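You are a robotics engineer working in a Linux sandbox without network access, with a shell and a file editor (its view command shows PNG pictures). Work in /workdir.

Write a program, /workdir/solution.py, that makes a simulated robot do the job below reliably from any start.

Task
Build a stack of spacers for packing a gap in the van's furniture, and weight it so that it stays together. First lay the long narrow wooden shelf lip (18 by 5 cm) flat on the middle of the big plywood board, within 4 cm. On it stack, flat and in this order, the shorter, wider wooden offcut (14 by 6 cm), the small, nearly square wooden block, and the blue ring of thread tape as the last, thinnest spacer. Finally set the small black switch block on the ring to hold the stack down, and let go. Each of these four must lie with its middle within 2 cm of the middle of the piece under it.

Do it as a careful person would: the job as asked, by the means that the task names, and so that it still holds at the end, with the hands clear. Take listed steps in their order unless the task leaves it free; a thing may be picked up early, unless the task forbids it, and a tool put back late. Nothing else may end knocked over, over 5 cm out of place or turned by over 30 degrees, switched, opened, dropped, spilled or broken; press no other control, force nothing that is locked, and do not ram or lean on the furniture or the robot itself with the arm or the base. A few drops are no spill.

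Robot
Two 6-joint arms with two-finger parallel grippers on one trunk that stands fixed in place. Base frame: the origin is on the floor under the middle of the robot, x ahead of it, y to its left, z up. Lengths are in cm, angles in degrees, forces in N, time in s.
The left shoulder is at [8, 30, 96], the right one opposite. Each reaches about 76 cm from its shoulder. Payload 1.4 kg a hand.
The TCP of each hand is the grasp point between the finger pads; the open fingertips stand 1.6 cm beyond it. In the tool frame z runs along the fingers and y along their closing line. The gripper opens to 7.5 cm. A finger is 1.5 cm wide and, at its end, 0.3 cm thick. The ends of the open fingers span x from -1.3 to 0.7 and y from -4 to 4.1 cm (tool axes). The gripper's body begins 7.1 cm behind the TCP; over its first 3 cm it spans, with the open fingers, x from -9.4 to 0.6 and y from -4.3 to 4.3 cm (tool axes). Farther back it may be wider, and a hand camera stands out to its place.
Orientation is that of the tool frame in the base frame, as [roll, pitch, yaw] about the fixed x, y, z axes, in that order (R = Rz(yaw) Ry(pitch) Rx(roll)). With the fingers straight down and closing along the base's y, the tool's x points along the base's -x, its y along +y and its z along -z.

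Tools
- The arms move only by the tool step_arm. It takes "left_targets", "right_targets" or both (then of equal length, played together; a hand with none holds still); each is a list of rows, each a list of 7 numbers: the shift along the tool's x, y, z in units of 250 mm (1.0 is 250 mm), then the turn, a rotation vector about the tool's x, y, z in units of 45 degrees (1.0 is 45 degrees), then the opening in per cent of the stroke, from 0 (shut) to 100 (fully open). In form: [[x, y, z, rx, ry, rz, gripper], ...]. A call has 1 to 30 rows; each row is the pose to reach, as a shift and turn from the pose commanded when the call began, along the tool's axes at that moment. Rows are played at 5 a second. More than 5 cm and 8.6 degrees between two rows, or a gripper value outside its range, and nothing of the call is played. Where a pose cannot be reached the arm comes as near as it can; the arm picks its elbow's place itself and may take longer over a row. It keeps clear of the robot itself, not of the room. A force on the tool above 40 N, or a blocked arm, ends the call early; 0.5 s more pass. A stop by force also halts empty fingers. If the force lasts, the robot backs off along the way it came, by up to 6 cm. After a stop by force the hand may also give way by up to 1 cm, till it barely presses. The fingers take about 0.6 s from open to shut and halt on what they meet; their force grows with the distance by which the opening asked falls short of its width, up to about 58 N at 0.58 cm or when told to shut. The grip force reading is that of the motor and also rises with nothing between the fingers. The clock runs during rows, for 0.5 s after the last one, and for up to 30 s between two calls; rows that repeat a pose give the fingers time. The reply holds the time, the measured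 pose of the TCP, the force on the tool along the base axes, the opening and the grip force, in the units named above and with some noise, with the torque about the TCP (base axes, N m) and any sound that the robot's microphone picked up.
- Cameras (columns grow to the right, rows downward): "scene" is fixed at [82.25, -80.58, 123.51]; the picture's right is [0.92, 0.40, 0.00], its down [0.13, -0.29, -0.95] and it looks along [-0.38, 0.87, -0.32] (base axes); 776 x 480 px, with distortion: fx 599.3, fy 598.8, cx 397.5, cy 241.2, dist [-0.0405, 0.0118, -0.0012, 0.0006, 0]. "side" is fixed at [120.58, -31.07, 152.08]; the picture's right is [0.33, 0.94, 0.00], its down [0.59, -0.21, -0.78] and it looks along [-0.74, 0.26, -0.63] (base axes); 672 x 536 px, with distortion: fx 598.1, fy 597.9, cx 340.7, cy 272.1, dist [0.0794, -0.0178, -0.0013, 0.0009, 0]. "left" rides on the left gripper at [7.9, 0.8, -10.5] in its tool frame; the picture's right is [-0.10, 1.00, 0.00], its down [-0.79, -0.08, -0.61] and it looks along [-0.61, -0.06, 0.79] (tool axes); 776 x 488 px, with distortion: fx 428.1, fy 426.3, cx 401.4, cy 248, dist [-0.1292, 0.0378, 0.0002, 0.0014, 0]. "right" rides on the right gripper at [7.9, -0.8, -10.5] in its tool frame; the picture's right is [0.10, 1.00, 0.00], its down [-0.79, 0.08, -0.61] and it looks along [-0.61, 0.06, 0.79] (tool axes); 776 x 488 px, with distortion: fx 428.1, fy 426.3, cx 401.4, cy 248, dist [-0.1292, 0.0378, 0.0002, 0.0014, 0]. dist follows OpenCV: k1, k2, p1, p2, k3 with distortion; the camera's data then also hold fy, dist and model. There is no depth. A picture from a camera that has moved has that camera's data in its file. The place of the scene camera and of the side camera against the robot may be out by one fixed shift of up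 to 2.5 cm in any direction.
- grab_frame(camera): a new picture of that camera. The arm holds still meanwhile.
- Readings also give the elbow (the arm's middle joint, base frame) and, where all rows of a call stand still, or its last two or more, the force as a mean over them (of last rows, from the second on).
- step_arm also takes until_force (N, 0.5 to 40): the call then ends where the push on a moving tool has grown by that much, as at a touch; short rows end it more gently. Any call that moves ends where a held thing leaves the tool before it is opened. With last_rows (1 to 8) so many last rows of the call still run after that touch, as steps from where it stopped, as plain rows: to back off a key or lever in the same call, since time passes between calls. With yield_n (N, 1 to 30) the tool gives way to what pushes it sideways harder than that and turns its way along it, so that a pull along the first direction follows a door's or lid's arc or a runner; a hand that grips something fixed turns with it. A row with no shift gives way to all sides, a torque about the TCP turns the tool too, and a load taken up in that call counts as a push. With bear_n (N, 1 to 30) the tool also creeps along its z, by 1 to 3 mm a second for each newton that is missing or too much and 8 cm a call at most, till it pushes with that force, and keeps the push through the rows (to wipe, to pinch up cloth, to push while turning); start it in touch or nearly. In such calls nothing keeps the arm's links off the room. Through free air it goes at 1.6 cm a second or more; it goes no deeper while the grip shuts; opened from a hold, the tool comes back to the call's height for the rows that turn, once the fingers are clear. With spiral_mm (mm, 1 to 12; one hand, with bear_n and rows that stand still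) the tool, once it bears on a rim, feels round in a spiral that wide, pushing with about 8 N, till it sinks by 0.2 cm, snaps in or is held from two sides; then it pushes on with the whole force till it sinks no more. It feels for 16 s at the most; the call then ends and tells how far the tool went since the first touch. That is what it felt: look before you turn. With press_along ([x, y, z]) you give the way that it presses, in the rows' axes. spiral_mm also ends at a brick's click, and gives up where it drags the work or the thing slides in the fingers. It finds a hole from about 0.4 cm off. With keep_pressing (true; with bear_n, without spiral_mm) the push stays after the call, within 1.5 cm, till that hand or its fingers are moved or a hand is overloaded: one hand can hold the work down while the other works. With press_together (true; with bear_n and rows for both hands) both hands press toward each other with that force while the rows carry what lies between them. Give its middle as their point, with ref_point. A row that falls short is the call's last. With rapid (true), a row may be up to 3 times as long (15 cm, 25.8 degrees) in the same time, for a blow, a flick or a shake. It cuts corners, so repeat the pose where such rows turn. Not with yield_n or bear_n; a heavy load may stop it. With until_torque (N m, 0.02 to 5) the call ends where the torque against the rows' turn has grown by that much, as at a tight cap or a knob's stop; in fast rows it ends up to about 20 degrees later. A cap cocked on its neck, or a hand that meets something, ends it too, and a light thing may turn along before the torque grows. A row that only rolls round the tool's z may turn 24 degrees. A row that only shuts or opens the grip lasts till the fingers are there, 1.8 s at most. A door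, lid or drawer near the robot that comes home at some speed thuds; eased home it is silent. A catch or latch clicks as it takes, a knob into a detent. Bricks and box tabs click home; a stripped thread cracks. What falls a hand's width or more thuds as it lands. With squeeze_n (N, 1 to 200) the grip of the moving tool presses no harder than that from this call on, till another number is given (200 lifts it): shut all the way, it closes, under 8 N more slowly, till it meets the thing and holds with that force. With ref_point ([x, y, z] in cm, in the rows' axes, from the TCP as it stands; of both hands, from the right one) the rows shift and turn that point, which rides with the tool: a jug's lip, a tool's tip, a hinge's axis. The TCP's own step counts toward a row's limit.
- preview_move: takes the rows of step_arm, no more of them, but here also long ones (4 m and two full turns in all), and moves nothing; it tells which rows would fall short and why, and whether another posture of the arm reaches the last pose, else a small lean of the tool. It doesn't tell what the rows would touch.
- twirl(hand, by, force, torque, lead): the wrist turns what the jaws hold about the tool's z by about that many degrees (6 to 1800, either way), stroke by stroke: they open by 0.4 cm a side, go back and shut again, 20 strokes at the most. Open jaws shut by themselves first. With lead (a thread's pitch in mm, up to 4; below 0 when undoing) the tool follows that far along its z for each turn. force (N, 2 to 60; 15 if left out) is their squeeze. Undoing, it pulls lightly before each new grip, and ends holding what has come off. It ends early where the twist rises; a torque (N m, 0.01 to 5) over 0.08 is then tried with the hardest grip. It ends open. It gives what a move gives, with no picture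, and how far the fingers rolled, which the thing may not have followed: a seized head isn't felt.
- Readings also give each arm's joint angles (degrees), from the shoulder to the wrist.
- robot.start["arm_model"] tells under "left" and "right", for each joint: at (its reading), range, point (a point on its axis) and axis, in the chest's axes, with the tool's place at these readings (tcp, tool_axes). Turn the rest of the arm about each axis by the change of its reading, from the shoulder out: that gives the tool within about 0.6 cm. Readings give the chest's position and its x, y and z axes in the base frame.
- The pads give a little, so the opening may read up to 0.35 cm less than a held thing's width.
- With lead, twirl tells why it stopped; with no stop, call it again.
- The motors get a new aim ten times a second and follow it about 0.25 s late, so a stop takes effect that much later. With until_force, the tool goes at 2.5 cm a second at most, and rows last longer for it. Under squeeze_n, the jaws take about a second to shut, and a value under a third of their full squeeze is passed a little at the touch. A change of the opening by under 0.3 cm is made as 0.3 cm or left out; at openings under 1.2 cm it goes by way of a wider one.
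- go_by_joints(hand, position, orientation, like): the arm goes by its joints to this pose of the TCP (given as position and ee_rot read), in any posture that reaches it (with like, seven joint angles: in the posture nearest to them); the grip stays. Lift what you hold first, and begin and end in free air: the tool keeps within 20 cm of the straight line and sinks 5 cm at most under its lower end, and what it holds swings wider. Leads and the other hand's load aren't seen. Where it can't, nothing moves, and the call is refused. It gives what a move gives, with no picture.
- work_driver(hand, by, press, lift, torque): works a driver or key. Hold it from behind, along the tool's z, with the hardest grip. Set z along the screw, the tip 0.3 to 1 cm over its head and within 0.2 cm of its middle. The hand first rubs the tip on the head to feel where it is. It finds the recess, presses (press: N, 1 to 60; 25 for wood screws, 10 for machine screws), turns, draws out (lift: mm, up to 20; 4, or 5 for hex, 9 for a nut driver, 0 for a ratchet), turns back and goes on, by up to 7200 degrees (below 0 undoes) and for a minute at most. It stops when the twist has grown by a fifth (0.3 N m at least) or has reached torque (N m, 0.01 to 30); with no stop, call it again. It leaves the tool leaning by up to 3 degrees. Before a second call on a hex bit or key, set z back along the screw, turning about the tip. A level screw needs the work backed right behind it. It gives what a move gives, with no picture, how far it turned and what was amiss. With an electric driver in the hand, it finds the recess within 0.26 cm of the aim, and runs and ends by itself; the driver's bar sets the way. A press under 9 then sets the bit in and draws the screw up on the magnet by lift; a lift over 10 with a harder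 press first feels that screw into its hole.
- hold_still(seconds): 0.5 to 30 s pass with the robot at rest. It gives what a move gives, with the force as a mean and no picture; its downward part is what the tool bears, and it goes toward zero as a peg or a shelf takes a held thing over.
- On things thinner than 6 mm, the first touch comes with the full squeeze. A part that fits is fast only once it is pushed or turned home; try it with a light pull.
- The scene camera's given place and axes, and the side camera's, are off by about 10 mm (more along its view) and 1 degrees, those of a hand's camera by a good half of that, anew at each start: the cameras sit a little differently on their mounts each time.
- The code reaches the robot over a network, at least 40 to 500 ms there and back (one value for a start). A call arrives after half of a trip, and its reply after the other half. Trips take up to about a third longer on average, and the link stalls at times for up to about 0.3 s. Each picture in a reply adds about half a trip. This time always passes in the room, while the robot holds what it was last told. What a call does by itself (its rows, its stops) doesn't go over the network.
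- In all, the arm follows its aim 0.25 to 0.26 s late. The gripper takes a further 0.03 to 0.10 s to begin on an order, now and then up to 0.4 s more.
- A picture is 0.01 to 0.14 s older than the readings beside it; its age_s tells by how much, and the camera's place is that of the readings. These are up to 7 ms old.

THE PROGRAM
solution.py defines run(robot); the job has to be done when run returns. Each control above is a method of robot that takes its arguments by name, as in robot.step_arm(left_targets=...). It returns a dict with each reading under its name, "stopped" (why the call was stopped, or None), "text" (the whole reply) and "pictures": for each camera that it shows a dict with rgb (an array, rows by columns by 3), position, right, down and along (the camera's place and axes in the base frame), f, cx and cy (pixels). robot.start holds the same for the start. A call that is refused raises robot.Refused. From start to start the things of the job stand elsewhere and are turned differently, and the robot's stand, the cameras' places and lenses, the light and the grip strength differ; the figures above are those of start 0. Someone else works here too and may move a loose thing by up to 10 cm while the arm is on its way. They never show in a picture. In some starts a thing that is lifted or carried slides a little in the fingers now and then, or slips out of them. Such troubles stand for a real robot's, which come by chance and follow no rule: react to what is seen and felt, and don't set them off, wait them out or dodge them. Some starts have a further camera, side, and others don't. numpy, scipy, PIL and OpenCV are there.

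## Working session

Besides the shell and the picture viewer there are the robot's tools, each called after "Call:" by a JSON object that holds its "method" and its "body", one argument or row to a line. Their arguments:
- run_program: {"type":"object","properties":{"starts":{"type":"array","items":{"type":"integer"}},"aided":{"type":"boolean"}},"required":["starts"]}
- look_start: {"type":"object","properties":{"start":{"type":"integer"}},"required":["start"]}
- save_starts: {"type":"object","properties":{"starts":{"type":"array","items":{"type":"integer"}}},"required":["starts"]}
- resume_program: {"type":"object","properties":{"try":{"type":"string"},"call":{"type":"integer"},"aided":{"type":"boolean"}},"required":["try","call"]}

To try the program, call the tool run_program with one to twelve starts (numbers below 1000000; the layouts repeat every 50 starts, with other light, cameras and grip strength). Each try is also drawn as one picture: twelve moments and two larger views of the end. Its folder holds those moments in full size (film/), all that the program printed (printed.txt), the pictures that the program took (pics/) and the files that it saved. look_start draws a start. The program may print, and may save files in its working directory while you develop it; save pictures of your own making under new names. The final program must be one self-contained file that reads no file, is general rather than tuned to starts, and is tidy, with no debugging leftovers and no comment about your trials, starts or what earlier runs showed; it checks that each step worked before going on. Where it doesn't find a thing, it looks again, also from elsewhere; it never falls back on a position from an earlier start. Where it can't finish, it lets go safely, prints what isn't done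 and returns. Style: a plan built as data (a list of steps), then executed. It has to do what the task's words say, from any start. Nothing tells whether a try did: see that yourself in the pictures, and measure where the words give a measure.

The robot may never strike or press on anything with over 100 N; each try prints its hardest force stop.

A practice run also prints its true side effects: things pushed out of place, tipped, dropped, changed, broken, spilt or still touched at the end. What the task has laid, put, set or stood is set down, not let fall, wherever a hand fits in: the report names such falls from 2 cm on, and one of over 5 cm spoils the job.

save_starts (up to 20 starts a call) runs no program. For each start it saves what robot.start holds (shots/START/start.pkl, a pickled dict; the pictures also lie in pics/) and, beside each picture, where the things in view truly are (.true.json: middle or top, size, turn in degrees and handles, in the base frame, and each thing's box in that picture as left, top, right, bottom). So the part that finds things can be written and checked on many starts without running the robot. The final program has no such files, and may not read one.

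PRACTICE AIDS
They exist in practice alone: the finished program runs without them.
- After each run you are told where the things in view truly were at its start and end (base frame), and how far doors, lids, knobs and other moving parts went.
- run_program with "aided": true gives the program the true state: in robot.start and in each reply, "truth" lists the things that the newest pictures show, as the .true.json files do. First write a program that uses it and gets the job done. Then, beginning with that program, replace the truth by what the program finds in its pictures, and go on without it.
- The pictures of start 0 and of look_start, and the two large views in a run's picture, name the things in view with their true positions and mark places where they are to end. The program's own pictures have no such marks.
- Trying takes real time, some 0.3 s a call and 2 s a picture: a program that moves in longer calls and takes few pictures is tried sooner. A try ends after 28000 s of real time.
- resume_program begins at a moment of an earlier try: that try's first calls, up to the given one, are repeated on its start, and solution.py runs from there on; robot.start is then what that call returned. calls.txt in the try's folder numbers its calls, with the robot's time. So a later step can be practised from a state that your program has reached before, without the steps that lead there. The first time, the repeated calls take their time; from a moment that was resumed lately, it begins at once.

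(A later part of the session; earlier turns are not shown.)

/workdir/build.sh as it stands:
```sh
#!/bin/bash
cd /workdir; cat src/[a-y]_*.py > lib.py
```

Call:
{"method": "run_program", "body": {
  "starts": [68,69,70,71,72,73,74,75,77,79,80,82],
  "aided": true
}}

```text
start 68: the program ran to its end; ended at 451 s after 216 calls; force stops 0; side effects: none; picture: runs/030_start68/film.png
truly, at the start (base frame, cm): shelf lip middle [52.6, 36.6, 90.9], turned -180.0 degrees; plywood offcut middle [60.7, -1.8, 90.9], turned 42.0 degrees; bamboo offcut middle [50.6, -25.2, 90.9], turned 180.0 degrees; mounting block middle [48.0, -12.0, 90.9], turned 90.0 degrees; thread tape middle [48.0, 0.0, 90.8], turned 90.0 degrees; switch block middle [48.0, 12.0, 91.5], turned 90.0 degrees; first pronged nut middle [48.0, -12.0, 92.5], slid to 0.0 (shut 0.0, open 0.8); battery lead middle [71.5, 65.1, 90.9], turned -90.0 degrees; relays drawer middle [63.5, -9.3, 74.8], slid to 0.0 (shut 0.0, open 36.8); strip fuse middle [72.0, 37.0, 90.6], turned -93.0 degrees; battery lead middle [75.5, 65.1, 90.9], turned -90.0 degrees; pliers drawer middle [63.8, -57.8, 76.5], slid to 0.0 (shut 0.0, open 36.8)
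truly, at the end (base frame, cm): shelf lip middle [59.6, -1.5, 92.7], turned 113.0 degrees; plywood offcut middle [60.7, -1.8, 90.9], turned 42.0 degrees; bamboo offcut middle [59.4, -1.5, 94.6], turned -140.0 degrees; mounting block middle [59.5, -1.5, 96.5], turned 28.0 degrees; thread tape middle [59.7, -0.8, 99.2], turned 85.0 degrees; switch block middle [59.5, -2.2, 101.5], turned 58.0 degrees; strip fuse middle [72.0, 37.0, 90.6], turned -93.0 degrees; strip fuse middle [76.0, 37.0, 90.6], turned -93.0 degrees; first pronged nut middle [59.5, -1.5, 98.1], slid to 0.0 (shut 0.0, open 0.8); test probe middle [76.5, 24.5, 90.5], turned 180.0 degrees
truly, parts that move: first pronged nut slides from 0 (shut) to 8 (open) mm: 0 at the start, 0 to 0 on the way, 0 at the end; relays drawer slides from 0 (shut) to 368 (open) mm: 0 at the start, 0 to 0 on the way, 0 at the end; pliers drawer slides from 0 (shut) to 368 (open) mm: 0 at the start, 0 to 0 on the way, 0 at the end
[172] Trouble: the fingers don't get round the switch block

start 69: the program ran to its end; ended at 295 s after 185 calls; force stops 0; side effects: none; picture: runs/030_start69/film.png
truly, at the start (base frame, cm): shelf lip middle [52.7, 24.9, 90.9], turned -163.0 degrees; plywood offcut middle [60.7, -1.8, 90.9], turned 42.0 degrees; bamboo offcut middle [53.0, -31.3, 90.9], turned 180.0 degrees; mounting block middle [48.0, -12.0, 90.9], turned 90.0 degrees; thread tape middle [48.0, 0.0, 90.8], turned 90.0 degrees; switch block middle [48.0, 12.0, 91.5], turned 90.0 degrees; first pronged nut middle [48.0, -12.0, 92.5], slid to 0.0 (shut 0.0, open 0.8); relays drawer middle [63.5, -9.3, 74.8], slid to 0.0 (shut 0.0, open 36.8); strip fuse middle [72.0, 37.0, 90.6], turned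 -93.0 degrees; main bench second door middle [46.9, 39.2, 48.4], turned to 0.0 degrees (shut 0.0, open 105.0); pliers drawer middle [63.8, -57.8, 76.5], slid to 0.0 (shut 0.0, open 36.8)
truly, at the end (base frame, cm): shelf lip middle [59.6, -1.6, 92.7], turned 114.0 degrees; plywood offcut middle [60.7, -1.8, 90.9], turned 42.0 degrees; bamboo offcut middle [59.4, -1.5, 94.6], turned -139.0 degrees; mounting block middle [59.5, -1.4, 96.5], turned 28.0 degrees; thread tape middle [59.5, -0.7, 99.2], turned 80.0 degrees; switch block middle [59.9, -1.7, 101.5], turned 116.0 degrees; strip fuse middle [72.0, 37.0, 90.6], turned -93.0 degrees; strip fuse middle [76.0, 37.0, 90.6], turned -93.0 degrees; first pronged nut middle [59.5, -1.4, 98.1], slid to 0.0 (shut 0.0, open 0.8); test probe middle [76.5, 24.5, 90.5], turned 180.0 degrees; pliers drawer middle [63.8, -57.8, 76.5], slid to 0.0 (shut 0.0, open 36.8); wire connector middle [72.0, -12.0, 90.8], turned -60.0 degrees
truly, parts that move: first pronged nut slides from 0 (shut) to 8 (open) mm: 0 at the start, 0 to 0 on the way, 0 at the end; relays drawer slides from 0 (shut) to 368 (open) mm: 0 at the start, 0 to 0 on the way, 0 at the end; main bench second door turns from 0 (shut) to 105 (open) degrees: 0 at the start, 0 to 0 on the way, 0 at the end; pliers drawer slides from 0 (shut) to 368 (open) mm: 0 at the start, 0 to 0 on the way, 0 at the end

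start 70: the program ran to its end; ended at 575 s after 326 calls; force stops 0; side effects: none; picture: runs/030_start70/film.png
truly, at the start (base frame, cm): shelf lip middle [63.8, 29.1, 90.9], turned -76.0 degrees; plywood offcut middle [65.7, -1.8, 90.9], turned 42.0 degrees; bamboo offcut middle [60.0, -28.2, 90.9], turned 180.0 degrees; mounting block middle [53.0, -12.0, 90.9], turned 90.0 degrees; thread tape middle [53.0, 0.0, 90.8], turned 90.0 degrees; switch block middle [53.0, 12.0, 91.5], turned 90.0 degrees; first pronged nut middle [53.0, -12.0, 92.5], slid to 0.0 (shut 0.0, open 0.8); strip fuse middle [77.0, 37.0, 90.6], turned -93.0 degrees; relays drawer middle [68.5, -9.3, 74.8], slid to 0.0 (shut 0.0, open 36.8); wire connector middle [77.0, -12.0, 90.8], turned -60.0 degrees; pliers drawer middle [68.8, -57.8, 76.5], slid to 0.0 (shut 0.0, open 36.8); strip fuse middle [81.0, 37.0, 90.6], turned -93.0 degrees; insulating tape middle [77.0, 9.0, 90.9], turned -90.0 degrees; wire connector middle [80.0, -16.0, 90.8], turned -100.0 degrees; main bench second door middle [51.9, 39.2, 48.4], turned to 0.0 degrees (shut 0.0, open 105.0); test probe middle [81.5, 24.5, 90.5], turned 180.0 degrees
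truly, at the end (base frame, cm): shelf lip middle [64.5, -1.5, 92.7], turned -52.0 degrees; plywood offcut middle [65.8, -1.8, 90.9], turned 42.0 degrees; bamboo offcut middle [64.8, -1.4, 94.6], turned -142.0 degrees; mounting block middle [64.7, -1.2, 96.5], turned 116.0 degrees; thread tape middle [64.8, -0.7, 99.2], turned 69.0 degrees; switch block middle [64.7, -1.8, 101.5], turned 62.0 degrees; strip fuse middle [77.0, 37.0, 90.6], turned -93.0 degrees; first pronged nut middle [64.7, -1.2, 98.1], slid to 0.0 (shut 0.0, open 0.8)
truly, parts that move: first pronged nut slides from 0 (shut) to 8 (open) mm: 0 at the start, 0 to 0 on the way, 0 at the end; relays drawer slides from 0 (shut) to 368 (open) mm: 0 at the start, 0 to 0 on the way, 0 at the end; pliers drawer slides from 0 (shut) to 368 (open) mm: 0 at the start, 0 to 0 on the way, 0 at the end; main bench second door turns from 0 (shut) to 105 (open) degrees: 0 at the start, 0 to 0 on the way, 0 at the end
[74] Trouble: the shelf lip doesn't come over its place
[245] Trouble: the tape ring is no longer where it was

start 71: the program ran to its end; ended at 501 s after 224 calls; force stops 0; side effects: none; picture: runs/030_start71/film.png
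truly, at the start (base frame, cm): shelf lip middle [49.1, 34.3, 90.9], turned -160.0 degrees; plywood offcut middle [55.7, 3.2, 90.9], turned 42.0 degrees; bamboo offcut middle [46.7, -21.2, 90.9], turned 180.0 degrees; mounting block middle [43.0, -7.0, 90.9], turned 90.0 degrees; thread tape middle [43.0, 5.0, 90.8], turned 90.0 degrees; switch block middle [43.0, 17.0, 91.5], turned 90.0 degrees; first pronged nut middle [43.0, -7.0, 92.5], slid to 0.0 (shut 0.0, open 0.8); pliers drawer middle [58.8, -52.8, 76.5], slid to 0.0 (shut 0.0, open 36.8); strip fuse middle [67.0, 42.0, 90.6], turned -93.0 degrees; insulating tape middle [67.0, 14.0, 90.9], turned -90.0 degrees; relays drawer middle [58.5, -4.3, 74.8], slid to 0.0 (shut 0.0, open 36.8); test probe middle [71.5, 29.5, 90.5], turned 180.0 degrees; strip fuse middle [71.0, 42.0, 90.6], turned -93.0 degrees; wire connector middle [67.0, -7.0, 90.8], turned -60.0 degrees; test probe middle [71.5, 22.5, 90.5], turned -180.0 degrees; wire connector middle [70.0, -11.0, 90.8], turned -100.0 degrees
truly, at the end (base frame, cm): shelf lip middle [56.6, 3.6, 92.7], turned 129.0 degrees; plywood offcut middle [55.7, 3.2, 90.9], turned 42.0 degrees; bamboo offcut middle [56.8, 3.6, 94.6], turned -147.0 degrees; mounting block middle [56.9, 3.8, 96.5], turned 34.0 degrees; thread tape middle [57.0, 4.5, 99.2], turned 97.0 degrees; switch block middle [57.2, 3.1, 101.5], turned 62.0 degrees; strip fuse middle [67.0, 42.0, 90.6], turned -93.0 degrees; strip fuse middle [71.0, 42.0, 90.6], turned -93.0 degrees; first pronged nut middle [56.9, 3.8, 98.1], slid to 0.0 (shut 0.0, open 0.8); puck light middle [68.0, -55.0, 90.8], turned -90.0 degrees; test probe middle [71.5, 29.5, 90.5], turned 180.0 degrees; insulating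 tape middle [67.0, 14.0, 90.9], turned -90.0 degrees; pliers drawer middle [58.8, -52.8, 76.5], slid to 0.0 (shut 0.0, open 36.8); test probe middle [71.5, 22.5, 90.5], turned -180.0 degrees; cable lug middle [75.0, 39.9, 90.7], turned -75.0 degrees; wire connector middle [70.0, -11.0, 90.8], turned -100.0 degrees
truly, parts that move: first pronged nut slides from 0 (shut) to 8 (open) mm: 0 at the start, 0 to 0 on the way, 0 at the end; pliers drawer slides from 0 (shut) to 368 (open) mm: 0 at the start, 0 to 0 on the way, 0 at the end; relays drawer slides from 0 (shut) to 368 (open) mm: 0 at the start, 0 to 0 on the way, 0 at the end

start 72: the program ran to its end; ended at 324 s after 181 calls; force stops 0; side effects: none; picture: runs/030_start72/film.png
truly, at the start (base frame, cm): shelf lip middle [53.9, 22.2, 90.9], turned 27.0 degrees; plywood offcut middle [60.7, -6.8, 90.9], turned 42.0 degrees; bamboo offcut middle [51.7, -35.4, 90.9], turned 180.0 degrees; mounting block middle [48.0, -17.0, 90.9], turned 90.0 degrees; thread tape middle [48.0, -5.0, 90.8], turned 90.0 degrees; switch block middle [48.0, 7.0, 91.5], turned 90.0 degrees; first pronged nut middle [48.0, -17.0, 92.5], slid to 0.0 (shut 0.0, open 0.8); relays drawer middle [63.5, -14.3, 74.8], slid to 0.0 (shut 0.0, open 36.8); strip fuse middle [72.0, 32.0, 90.6], turned -93.0 degrees; wire connector middle [72.0, -17.0, 90.8], turned -60.0 degrees; main bench second door middle [46.9, 34.2, 48.4], turned to 0.0 degrees (shut 0.0, open 105.0)
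truly, at the end (base frame, cm): shelf lip middle [61.5, -6.5, 92.7], turned -22.0 degrees; plywood offcut middle [60.7, -6.8, 90.9], turned 42.0 degrees; bamboo offcut middle [61.5, -6.6, 94.6], turned -170.0 degrees; mounting block middle [61.6, -6.6, 96.5], turned 11.0 degrees; thread tape middle [61.6, -5.7, 99.2], turned 82.0 degrees; switch block middle [61.5, -7.1, 101.5], turned 112.0 degrees; strip fuse middle [72.0, 32.0, 90.6], turned -93.0 degrees; first pronged nut middle [61.6, -6.6, 98.1], slid to 0.0 (shut 0.0, open 0.8); strip fuse middle [76.0, 32.0, 90.6], turned -93.0 degrees; wire connector middle [72.0, -17.0, 90.8], turned -60.0 degrees; wire connector middle [75.0, -21.0, 90.8], turned -100.0 degrees; battery lead middle [71.5, 60.1, 90.9], turned -90.0 degrees
truly, parts that move: first pronged nut slides from 0 (shut) to 8 (open) mm: 0 at the start, 0 to 0 on the way, 0 at the end; relays drawer slides from 0 (shut) to 368 (open) mm: 0 at the start, 0 to 0 on the way, 0 at the end; main bench second door turns from 0 (shut) to 105 (open) degrees: 0 at the start, 0 to 0 on the way, 0 at the end
[17] Trouble: the shelf lip is no longer where it was

start 73: the program ran to its end; ended at 387 s after 198 calls; force stops 0; side effects: none; picture: runs/030_start73/film.png
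truly, at the start (base frame, cm): shelf lip middle [50.4, 27.1, 90.9], turned -136.0 degrees; plywood offcut middle [60.7, -1.8, 90.9], turned 42.0 degrees; bamboo offcut middle [51.1, -29.4, 90.9], turned 180.0 degrees; mounting block middle [48.0, -12.0, 90.9], turned 90.0 degrees; thread tape middle [48.0, 0.0, 90.8], turned 90.0 degrees; switch block middle [48.0, 12.0, 91.5], turned 90.0 degrees; first pronged nut middle [48.0, -12.0, 92.5], slid to 0.0 (shut 0.0, open 0.8); relays drawer middle [63.5, -9.3, 74.8], slid to 0.0 (shut 0.0, open 36.8); strip fuse middle [72.0, 37.0, 90.6], turned -93.0 degrees; main bench second door middle [46.9, 39.2, 48.4], turned to 0.0 degrees (shut 0.0, open 105.0); pliers drawer middle [63.8, -57.8, 76.5], slid to 0.0 (shut 0.0, open 36.8)
truly, at the end (base frame, cm): shelf lip middle [59.3, -1.4, 92.7], turned 114.0 degrees; plywood offcut middle [60.7, -1.8, 90.9], turned 42.0 degrees; bamboo offcut middle [59.2, -1.3, 94.6], turned -140.0 degrees; mounting block middle [59.1, -1.3, 96.5], turned 29.0 degrees; thread tape middle [59.3, -0.4, 99.2], turned 86.0 degrees; switch block middle [59.3, -1.9, 101.5], turned 59.0 degrees; strip fuse middle [72.0, 37.0, 90.6], turned -93.0 degrees; strip fuse middle [76.0, 37.0, 90.6], turned -93.0 degrees; first pronged nut middle [59.1, -1.3, 98.1], slid to 0.0 (shut 0.0, open 0.8); test probe middle [76.5, 24.5, 90.5], turned 180.0 degrees; pliers drawer middle [63.8, -57.8, 76.5], slid to 0.0 (shut 0.0, open 36.8); wire connector middle [72.0, -12.0, 90.8], turned -60.0 degrees
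truly, parts that move: first pronged nut slides from 0 (shut) to 8 (open) mm: 0 at the start, 0 to 0 on the way, 0 at the end; relays drawer slides from 0 (shut) to 368 (open) mm: 0 at the start, 0 to 0 on the way, 0 at the end; main bench second door turns from 0 (shut) to 105 (open) degrees: 0 at the start, 0 to 0 on the way, 0 at the end; pliers drawer slides from 0 (shut) to 368 (open) mm: 0 at the start, 0 to 0 on the way, 0 at the end
[20] Trouble: the shelf lip is no longer where it was

start 74: the program ran to its end; ended at 361 s after 187 calls; force stops 0; side effects: none; picture: runs/030_start74/film.png
truly, at the start (base frame, cm): shelf lip middle [52.9, 33.7, 90.9], turned 60.0 degrees; plywood offcut middle [60.7, -1.8, 90.9], turned 42.0 degrees; bamboo offcut middle [55.3, -31.6, 90.9], turned 180.0 degrees; mounting block middle [48.0, -12.0, 90.9], turned 90.0 degrees; thread tape middle [48.0, 0.0, 90.8], turned 90.0 degrees; switch block middle [48.0, 12.0, 91.5], turned 90.0 degrees; first pronged nut middle [48.0, -12.0, 92.5], slid to 0.0 (shut 0.0, open 0.8); battery lead middle [71.5, 65.1, 90.9], turned -90.0 degrees; relays drawer middle [63.5, -9.3, 74.8], slid to 0.0 (shut 0.0, open 36.8); strip fuse middle [72.0, 37.0, 90.6], turned -93.0 degrees; battery lead middle [75.5, 65.1, 90.9], turned -90.0 degrees; pliers drawer middle [63.8, -57.8, 76.5], slid to 0.0 (shut 0.0, open 36.8)
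truly, at the end (base frame, cm): shelf lip middle [59.6, -1.4, 92.7], turned -67.0 degrees; plywood offcut middle [60.7, -1.8, 90.9], turned 42.0 degrees; bamboo offcut middle [59.6, -1.3, 94.6], turned -140.0 degrees; mounting block middle [59.4, -1.0, 96.5], turned 40.0 degrees; thread tape middle [59.8, -0.2, 99.2], turned 78.0 degrees; switch block middle [59.6, -1.4, 101.5], turned 59.0 degrees; strip fuse middle [72.0, 37.0, 90.6], turned -93.0 degrees; strip fuse middle [76.0, 37.0, 90.6], turned -93.0 degrees; first pronged nut middle [59.4, -1.0, 98.1], slid to 0.0 (shut 0.0, open 0.8); pliers drawer middle [63.8, -57.8, 76.5], slid to 0.0 (shut 0.0, open 36.8); test probe middle [76.5, 24.5, 90.5], turned 180.0 degrees; wire connector middle [72.0, -12.0, 90.8], turned -60.0 degrees
truly, parts that move: first pronged nut slides from 0 (shut) to 8 (open) mm: 0 at the start, 0 to 0 on the way, 0 at the end; relays drawer slides from 0 (shut) to 368 (open) mm: 0 at the start, 0 to 0 on the way, 0 at the end; pliers drawer slides from 0 (shut) to 368 (open) mm: 0 at the start, 0 to 0 on the way, 0 at the end

start 75: the program ran to its end; ended at 348 s after 191 calls; force stops 0; side effects: none; picture: runs/030_start75/film.png
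truly, at the start (base frame, cm): shelf lip middle [61.3, 32.5, 90.9], turned -58.0 degrees; plywood offcut middle [60.7, -1.8, 90.9], turned 42.0 degrees; bamboo offcut middle [56.5, -33.8, 90.9], turned 180.0 degrees; mounting block middle [48.0, -12.0, 90.9], turned 90.0 degrees; thread tape middle [48.0, 0.0, 90.8], turned 90.0 degrees; switch block middle [48.0, 12.0, 91.5], turned 90.0 degrees; first pronged nut middle [48.0, -12.0, 92.5], slid to 0.0 (shut 0.0, open 0.8); relays drawer middle [63.5, -9.3, 74.8], slid to 0.0 (shut 0.0, open 36.8); strip fuse middle [72.0, 37.0, 90.6], turned -93.0 degrees; main bench second door middle [46.9, 39.2, 48.4], turned to 0.0 degrees (shut 0.0, open 105.0)
truly, at the end (base frame, cm): shelf lip middle [59.9, -1.6, 92.7], turned -18.0 degrees; plywood offcut middle [60.7, -1.8, 90.9], turned 42.0 degrees; bamboo offcut middle [59.7, -1.6, 94.6], turned -140.0 degrees; mounting block middle [59.9, -1.4, 96.5], turned 28.0 degrees; thread tape middle [60.0, -0.8, 99.2], turned 95.0 degrees; switch block middle [60.2, -1.8, 101.5], turned 118.0 degrees; strip fuse middle [72.0, 37.0, 90.6], turned -93.0 degrees; strip fuse middle [76.0, 37.0, 90.6], turned -93.0 degrees; first pronged nut middle [59.9, -1.4, 98.1], slid to 0.0 (shut 0.0, open 0.8); pliers drawer middle [63.8, -57.8, 76.5], slid to 0.0 (shut 0.0, open 36.8); test probe middle [76.5, 24.5, 90.5], turned 180.0 degrees
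truly, parts that move: first pronged nut slides from 0 (shut) to 8 (open) mm: 0 at the start, 0 to 0 on the way, 0 at the end; relays drawer slides from 0 (shut) to 368 (open) mm: 0 at the start, 0 to 0 on the way, 0 at the end; main bench second door turns from 0 (shut) to 105 (open) degrees: 0 at the start, 0 to 0 on the way, 0 at the end; pliers drawer slides from 0 (shut) to 368 (open) mm: 0 at the start, 0 to 0 on the way, 0 at the end

start 77: the program ran to its end; ended at 303 s after 166 calls; force stops 0; side effects: none; picture: runs/030_start77/film.png
truly, at the start (base frame, cm): shelf lip middle [47.7, 27.6, 90.9], turned 31.0 degrees; plywood offcut middle [55.7, -1.8, 90.9], turned 42.0 degrees; bamboo offcut middle [48.1, -32.8, 90.9], turned 180.0 degrees; mounting block middle [43.0, -12.0, 90.9], turned 90.0 degrees; thread tape middle [43.0, 0.0, 90.8], turned 90.0 degrees; switch block middle [43.0, 12.0, 91.5], turned 90.0 degrees; first pronged nut middle [43.0, -12.0, 92.5], slid to 0.0 (shut 0.0, open 0.8); strip fuse middle [67.0, 37.0, 90.6], turned -93.0 degrees; relays drawer middle [58.5, -9.3, 74.8], slid to 0.0 (shut 0.0, open 36.8); wire connector middle [67.0, -12.0, 90.8], turned -60.0 degrees; strip fuse middle [71.0, 37.0, 90.6], turned -93.0 degrees; pliers drawer middle [58.8, -57.8, 76.5], slid to 0.0 (shut 0.0, open 36.8); wire connector middle [70.0, -16.0, 90.8], turned -100.0 degrees; insulating tape middle [67.0, 9.0, 90.9], turned -90.0 degrees; test probe middle [71.5, 24.5, 90.5], turned 180.0 degrees; main bench second door middle [41.9, 39.2, 48.4], turned to 0.0 degrees (shut 0.0, open 105.0)
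truly, at the end (base frame, cm): shelf lip middle [56.2, -1.7, 92.7], turned -56.0 degrees; plywood offcut middle [55.7, -1.8, 90.9], turned 42.0 degrees; bamboo offcut middle [56.2, -1.8, 94.6], turned -150.0 degrees; mounting block middle [56.3, -1.8, 96.5], turned 29.0 degrees; thread tape middle [56.3, -1.0, 99.2], turned 79.0 degrees; switch block middle [56.6, -2.1, 101.5], turned 29.0 degrees; strip fuse middle [67.0, 37.0, 90.6], turned -93.0 degrees; strip fuse middle [71.0, 37.0, 90.6], turned -93.0 degrees; first pronged nut middle [56.3, -1.8, 98.1], slid to 0.0 (shut 0.0, open 0.8); test probe middle [71.5, 24.5, 90.5], turned 180.0 degrees; cable lug middle [75.0, 34.9, 90.7], turned -75.0 degrees; wire connector middle [67.0, -12.0, 90.8], turned -60.0 degrees; wire connector middle [70.0, -16.0, 90.8], turned -100.0 degrees; puck light middle [68.0, -60.0, 90.8], turned -90.0 degrees; pliers drawer middle [58.8, -57.8, 76.5], slid to 0.0 (shut 0.0, open 36.8); test probe middle [71.5, 17.5, 90.5], turned -180.0 degrees
truly, parts that move: first pronged nut slides from 0 (shut) to 8 (open) mm: 0 at the start, 0 to 0 on the way, 0 at the end; relays drawer slides from 0 (shut) to 368 (open) mm: 0 at the start, 0 to 0 on the way, 0 at the end; pliers drawer slides from 0 (shut) to 368 (open) mm: 0 at the start, 0 to 0 on the way, 0 at the end; main bench second door turns from 0 (shut) to 105 (open) degrees: 0 at the start, 0 to 0 on the way, 0 at the end

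start 79: the program ran to its end; ended at 332 s after 181 calls; force stops 0; side effects: none; picture: runs/030_start79/film.png
truly, at the start (base frame, cm): shelf lip middle [61.7, 22.0, 90.9], turned 162.0 degrees; plywood offcut middle [65.7, -6.8, 90.9], turned 42.0 degrees; bamboo offcut middle [56.4, -31.8, 90.9], turned 180.0 degrees; mounting block middle [53.0, -17.0, 90.9], turned 90.0 degrees; thread tape middle [53.0, -5.0, 90.8], turned 90.0 degrees; switch block middle [53.0, 7.0, 91.5], turned 90.0 degrees; first pronged nut middle [53.0, -17.0, 92.5], slid to 0.0 (shut 0.0, open 0.8); relays drawer middle [68.5, -14.3, 74.8], slid to 0.0 (shut 0.0, open 36.8); strip fuse middle [77.0, 32.0, 90.6], turned -93.0 degrees; wire connector middle [77.0, -17.0, 90.8], turned -60.0 degrees; wire connector middle [80.0, -21.0, 90.8], turned -100.0 degrees; strip fuse middle [81.0, 32.0, 90.6], turned -93.0 degrees; main bench second door middle [51.9, 34.2, 48.4], turned to 0.0 degrees (shut 0.0, open 105.0); test probe middle [81.5, 19.5, 90.5], turned 180.0 degrees
truly, at the end (base frame, cm): shelf lip middle [64.2, -6.3, 92.7], turned 148.0 degrees; plywood offcut middle [65.7, -6.8, 90.9], turned 42.0 degrees; bamboo offcut middle [63.4, -6.3, 94.6], turned -133.0 degrees; mounting block middle [62.9, -6.1, 96.5], turned 101.0 degrees; thread tape middle [63.1, -5.3, 99.2], turned 88.0 degrees; switch block middle [63.0, -6.6, 101.5], turned 113.0 degrees; first pronged nut middle [62.9, -6.1, 98.1], slid to 0.0 (shut 0.0, open 0.8); strip fuse middle [77.0, 32.0, 90.6], turned -93.0 degrees
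truly, parts that move: first pronged nut slides from 0 (shut) to 8 (open) mm: 0 at the start, 0 to 0 on the way, 0 at the end; relays drawer slides from 0 (shut) to 368 (open) mm: 0 at the start, 0 to 0 on the way, 0 at the end; main bench second door turns from 0 (shut) to 105 (open) degrees: 0 at the start, 0 to 0 on the way, 0 at the end; pliers drawer slides from 0 (shut) to 368 (open) mm: 0 at the start, 0 to 0 on the way, 0 at the end

start 80: the program ran to its end; ended at 430 s after 216 calls; force stops 0; side effects: none; picture: runs/030_start80/film.png
truly, at the start (base frame, cm): shelf lip middle [48.2, 30.8, 90.9], turned 78.0 degrees; plywood offcut middle [55.7, -6.8, 90.9], turned 42.0 degrees; bamboo offcut middle [48.3, -30.3, 90.9], turned 180.0 degrees; mounting block middle [43.0, -17.0, 90.9], turned 90.0 degrees; thread tape middle [43.0, -5.0, 90.8], turned 90.0 degrees; switch block middle [43.0, 7.0, 91.5], turned 90.0 degrees; first pronged nut middle [43.0, -17.0, 92.5], slid to 0.0 (shut 0.0, open 0.8); relays drawer middle [58.5, -14.3, 74.8], slid to 0.0 (shut 0.0, open 36.8); strip fuse middle [67.0, 32.0, 90.6], turned -93.0 degrees; wire connector middle [67.0, -17.0, 90.8], turned -60.0 degrees; wire connector middle [70.0, -21.0, 90.8], turned -100.0 degrees; strip fuse middle [71.0, 32.0, 90.6], turned -93.0 degrees; main bench second door middle [41.9, 34.2, 48.4], turned to 0.0 degrees (shut 0.0, open 105.0); test probe middle [71.5, 19.5, 90.5], turned 180.0 degrees; cable lug middle [75.0, 29.9, 90.7], turned -75.0 degrees; insulating tape middle [67.0, 4.0, 90.9], turned -90.0 degrees
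truly, at the end (base frame, cm): shelf lip middle [56.4, -6.6, 92.7], turned 120.0 degrees; plywood offcut middle [55.7, -6.8, 90.9], turned 42.0 degrees; bamboo offcut middle [56.5, -6.4, 94.6], turned -155.0 degrees; mounting block middle [56.7, -6.3, 96.5], turned 25.0 degrees; thread tape middle [56.8, -5.6, 99.2], turned 81.0 degrees; switch block middle [56.9, -6.7, 101.5], turned 25.0 degrees; strip fuse middle [67.0, 32.0, 90.6], turned -93.0 degrees; first pronged nut middle [56.7, -6.3, 98.1], slid to 0.0 (shut 0.0, open 0.8); strip fuse middle [71.0, 32.0, 90.6], turned -93.0 degrees; wire connector middle [67.0, -17.0, 90.8], turned -60.0 degrees; wire connector middle [70.0, -21.0, 90.8], turned -100.0 degrees; cable lug middle [75.0, 29.9, 90.7], turned -75.0 degrees; test probe middle [71.5, 19.5, 90.5], turned 180.0 degrees; relays drawer middle [58.5, -14.3, 74.8], slid to 0.0 (shut 0.0, open 36.8); relay middle [79.0, 38.0, 91.8], turned -70.0 degrees; puck light middle [68.0, -65.0, 90.8], turned -90.0 degrees
truly, parts that move: first pronged nut slides from 0 (shut) to 8 (open) mm: 0 at the start, 0 to 0 on the way, 0 at the end; relays drawer slides from 0 (shut) to 368 (open) mm: 0 at the start, 0 to 0 on the way, 0 at the end; main bench second door turns from 0 (shut) to 105 (open) degrees: 0 at the start, 0 to 0 on the way, 0 at the end; pliers drawer slides from 0 (shut) to 368 (open) mm: 0 at the start, 0 to 0 on the way, 0 at the end

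start 82: the program ran to its end; ended at 401 s after 210 calls; force stops 0; side effects: none; picture: runs/030_start82/film.png
truly, at the start (base frame, cm): shelf lip middle [50.9, 23.0, 90.9], turned 72.0 degrees; plywood offcut middle [60.7, -6.8, 90.9], turned 42.0 degrees; bamboo offcut middle [50.0, -33.9, 90.9], turned 180.0 degrees; mounting block middle [48.0, -17.0, 90.9], turned 90.0 degrees; thread tape middle [48.0, -5.0, 90.8], turned 90.0 degrees; switch block middle [48.0, 7.0, 91.5], turned 90.0 degrees; first pronged nut middle [48.0, -17.0, 92.5], slid to 0.0 (shut 0.0, open 0.8); relays drawer middle [63.5, -14.3, 74.8], slid to 0.0 (shut 0.0, open 36.8); strip fuse middle [72.0, 32.0, 90.6], turned -93.0 degrees; main bench second door middle [46.9, 34.2, 48.4], turned to 0.0 degrees (shut 0.0, open 105.0); wire connector middle [72.0, -17.0, 90.8], turned -60.0 degrees
truly, at the end (base frame, cm): shelf lip middle [61.5, -6.3, 92.7], turned 59.0 degrees; plywood offcut middle [60.8, -6.8, 90.9], turned 42.0 degrees; bamboo offcut middle [61.7, -6.3, 94.6], turned -157.0 degrees; mounting block middle [61.9, -6.1, 96.5], turned 113.0 degrees; thread tape middle [61.9, -5.3, 99.2], turned 83.0 degrees; switch block middle [62.3, -6.4, 101.5], turned 113.0 degrees; strip fuse middle [72.0, 32.0, 90.6], turned -93.0 degrees; first pronged nut middle [61.9, -6.1, 98.1], slid to 0.0 (shut 0.0, open 0.8); strip fuse middle [76.0, 32.0, 90.6], turned -93.0 degrees; wire connector middle [72.0, -17.0, 90.8], turned -60.0 degrees; wire connector middle [75.0, -21.0, 90.8], turned -100.0 degrees; battery lead middle [71.5, 60.1, 90.9], turned -90.0 degrees
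truly, parts that move: first pronged nut slides from 0 (shut) to 8 (open) mm: 0 at the start, 0 to 0 on the way, 0 at the end; relays drawer slides from 0 (shut) to 368 (open) mm: 0 at the start, 0 to 0 on the way, 0 at the end; main bench second door turns from 0 (shut) to 105 (open) degrees: 0 at the start, 0 to 0 on the way, 0 at the end; pliers drawer slides from 0 (shut) to 368 (open) mm: 0 at the start, 0 to 0 on the way, 0 at the end
```

```bash
cd /workdir; ls; cat final.sh; ./build.sh; ./final.sh; wc final.py; ls runs 2>/dev/null | tail -15
```

```text
__pycache__
base.py
build.sh
cal1.py
cal10.py
cal2.py
cal3.py
cal4.py
cal5.py
cal6.py
cal7.pkl
cal7.py
cal8.py
cal9.py
chk1.py
cov.py
d1.py
d2.py
d3.py
d4.py
d5.py
d6.py
d7.py
det0.py
det1.py
det2.py
det3.py
det4.py
dev.py
dim1.py
e1.py
e2.py
e3.py
ed.py
exp1.py
exp10.py
exp11.py
exp12.py
exp2.py
exp3.py
exp4.py
exp5.py
exp6.py
exp7.py
exp8.py
exp9.py
ez.py
final.py
final.sh
fing.pkl
fr1.py
fs.pkl
fs.py
fv.py
fv2.py
fv3.py
fv4.py
hook.py
hook2.py
hs.pkl
hs.py
j1.py
j10.py
j11.py
j12.py
j13.py
j14.py
j2.py
j3.py
j4.py
j5.py
j6.py
j7.py
j8.py
j9.py
kin.py
lg.py
lib.py
lib_022.py
look1.py
mk.sh
mock.py
mont.py
mv.py
neg.pkl
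neg.py
neg2.py
neg3.py
neg4.py
nt.py
nut.pkl
nut.py
os1.pkl
os1.py
os2.py
pics
plan1.py
plan2.py
r0.pkl
r1.pkl
r2.pkl
resume.py
rg.py
rg2.py
roc.pkl
roc.py
roc2.py
rp.py
rs.py
runs
rv.py
rz.py
shots
sm.py
solution.py
src
src_011
src_012
src_020
src_022
src_025
src_026pre
src_028
src_030
st1.pkl
st1.py
st2.py
start0
sw1.py
sw2.py
t1.py
tr.py
v
vis0.py
vis1.py
z1.py
z2.py
z3.py
#!/bin/bash
cd /workdir; ./build.sh
python3 - <<'P'
import re
s=open('lib.py').read()
s=s[:s.index('def note(*args)')].rstrip()+'\n'
s=''.join(l for l in s.splitlines(True) if not re.match(r'\s*(note\(|if DEBUG|DEBUG =)',l))
open('final.py','w').write(s)
P
python3 -m py_compile final.py
 1841 10925 92281 final.py
029_start64
029_start66
029_start81
030_start68
030_start69
030_start70
030_start71
030_start72
030_start73
030_start74
030_start75
030_start77
030_start79
030_start80
030_start82
```

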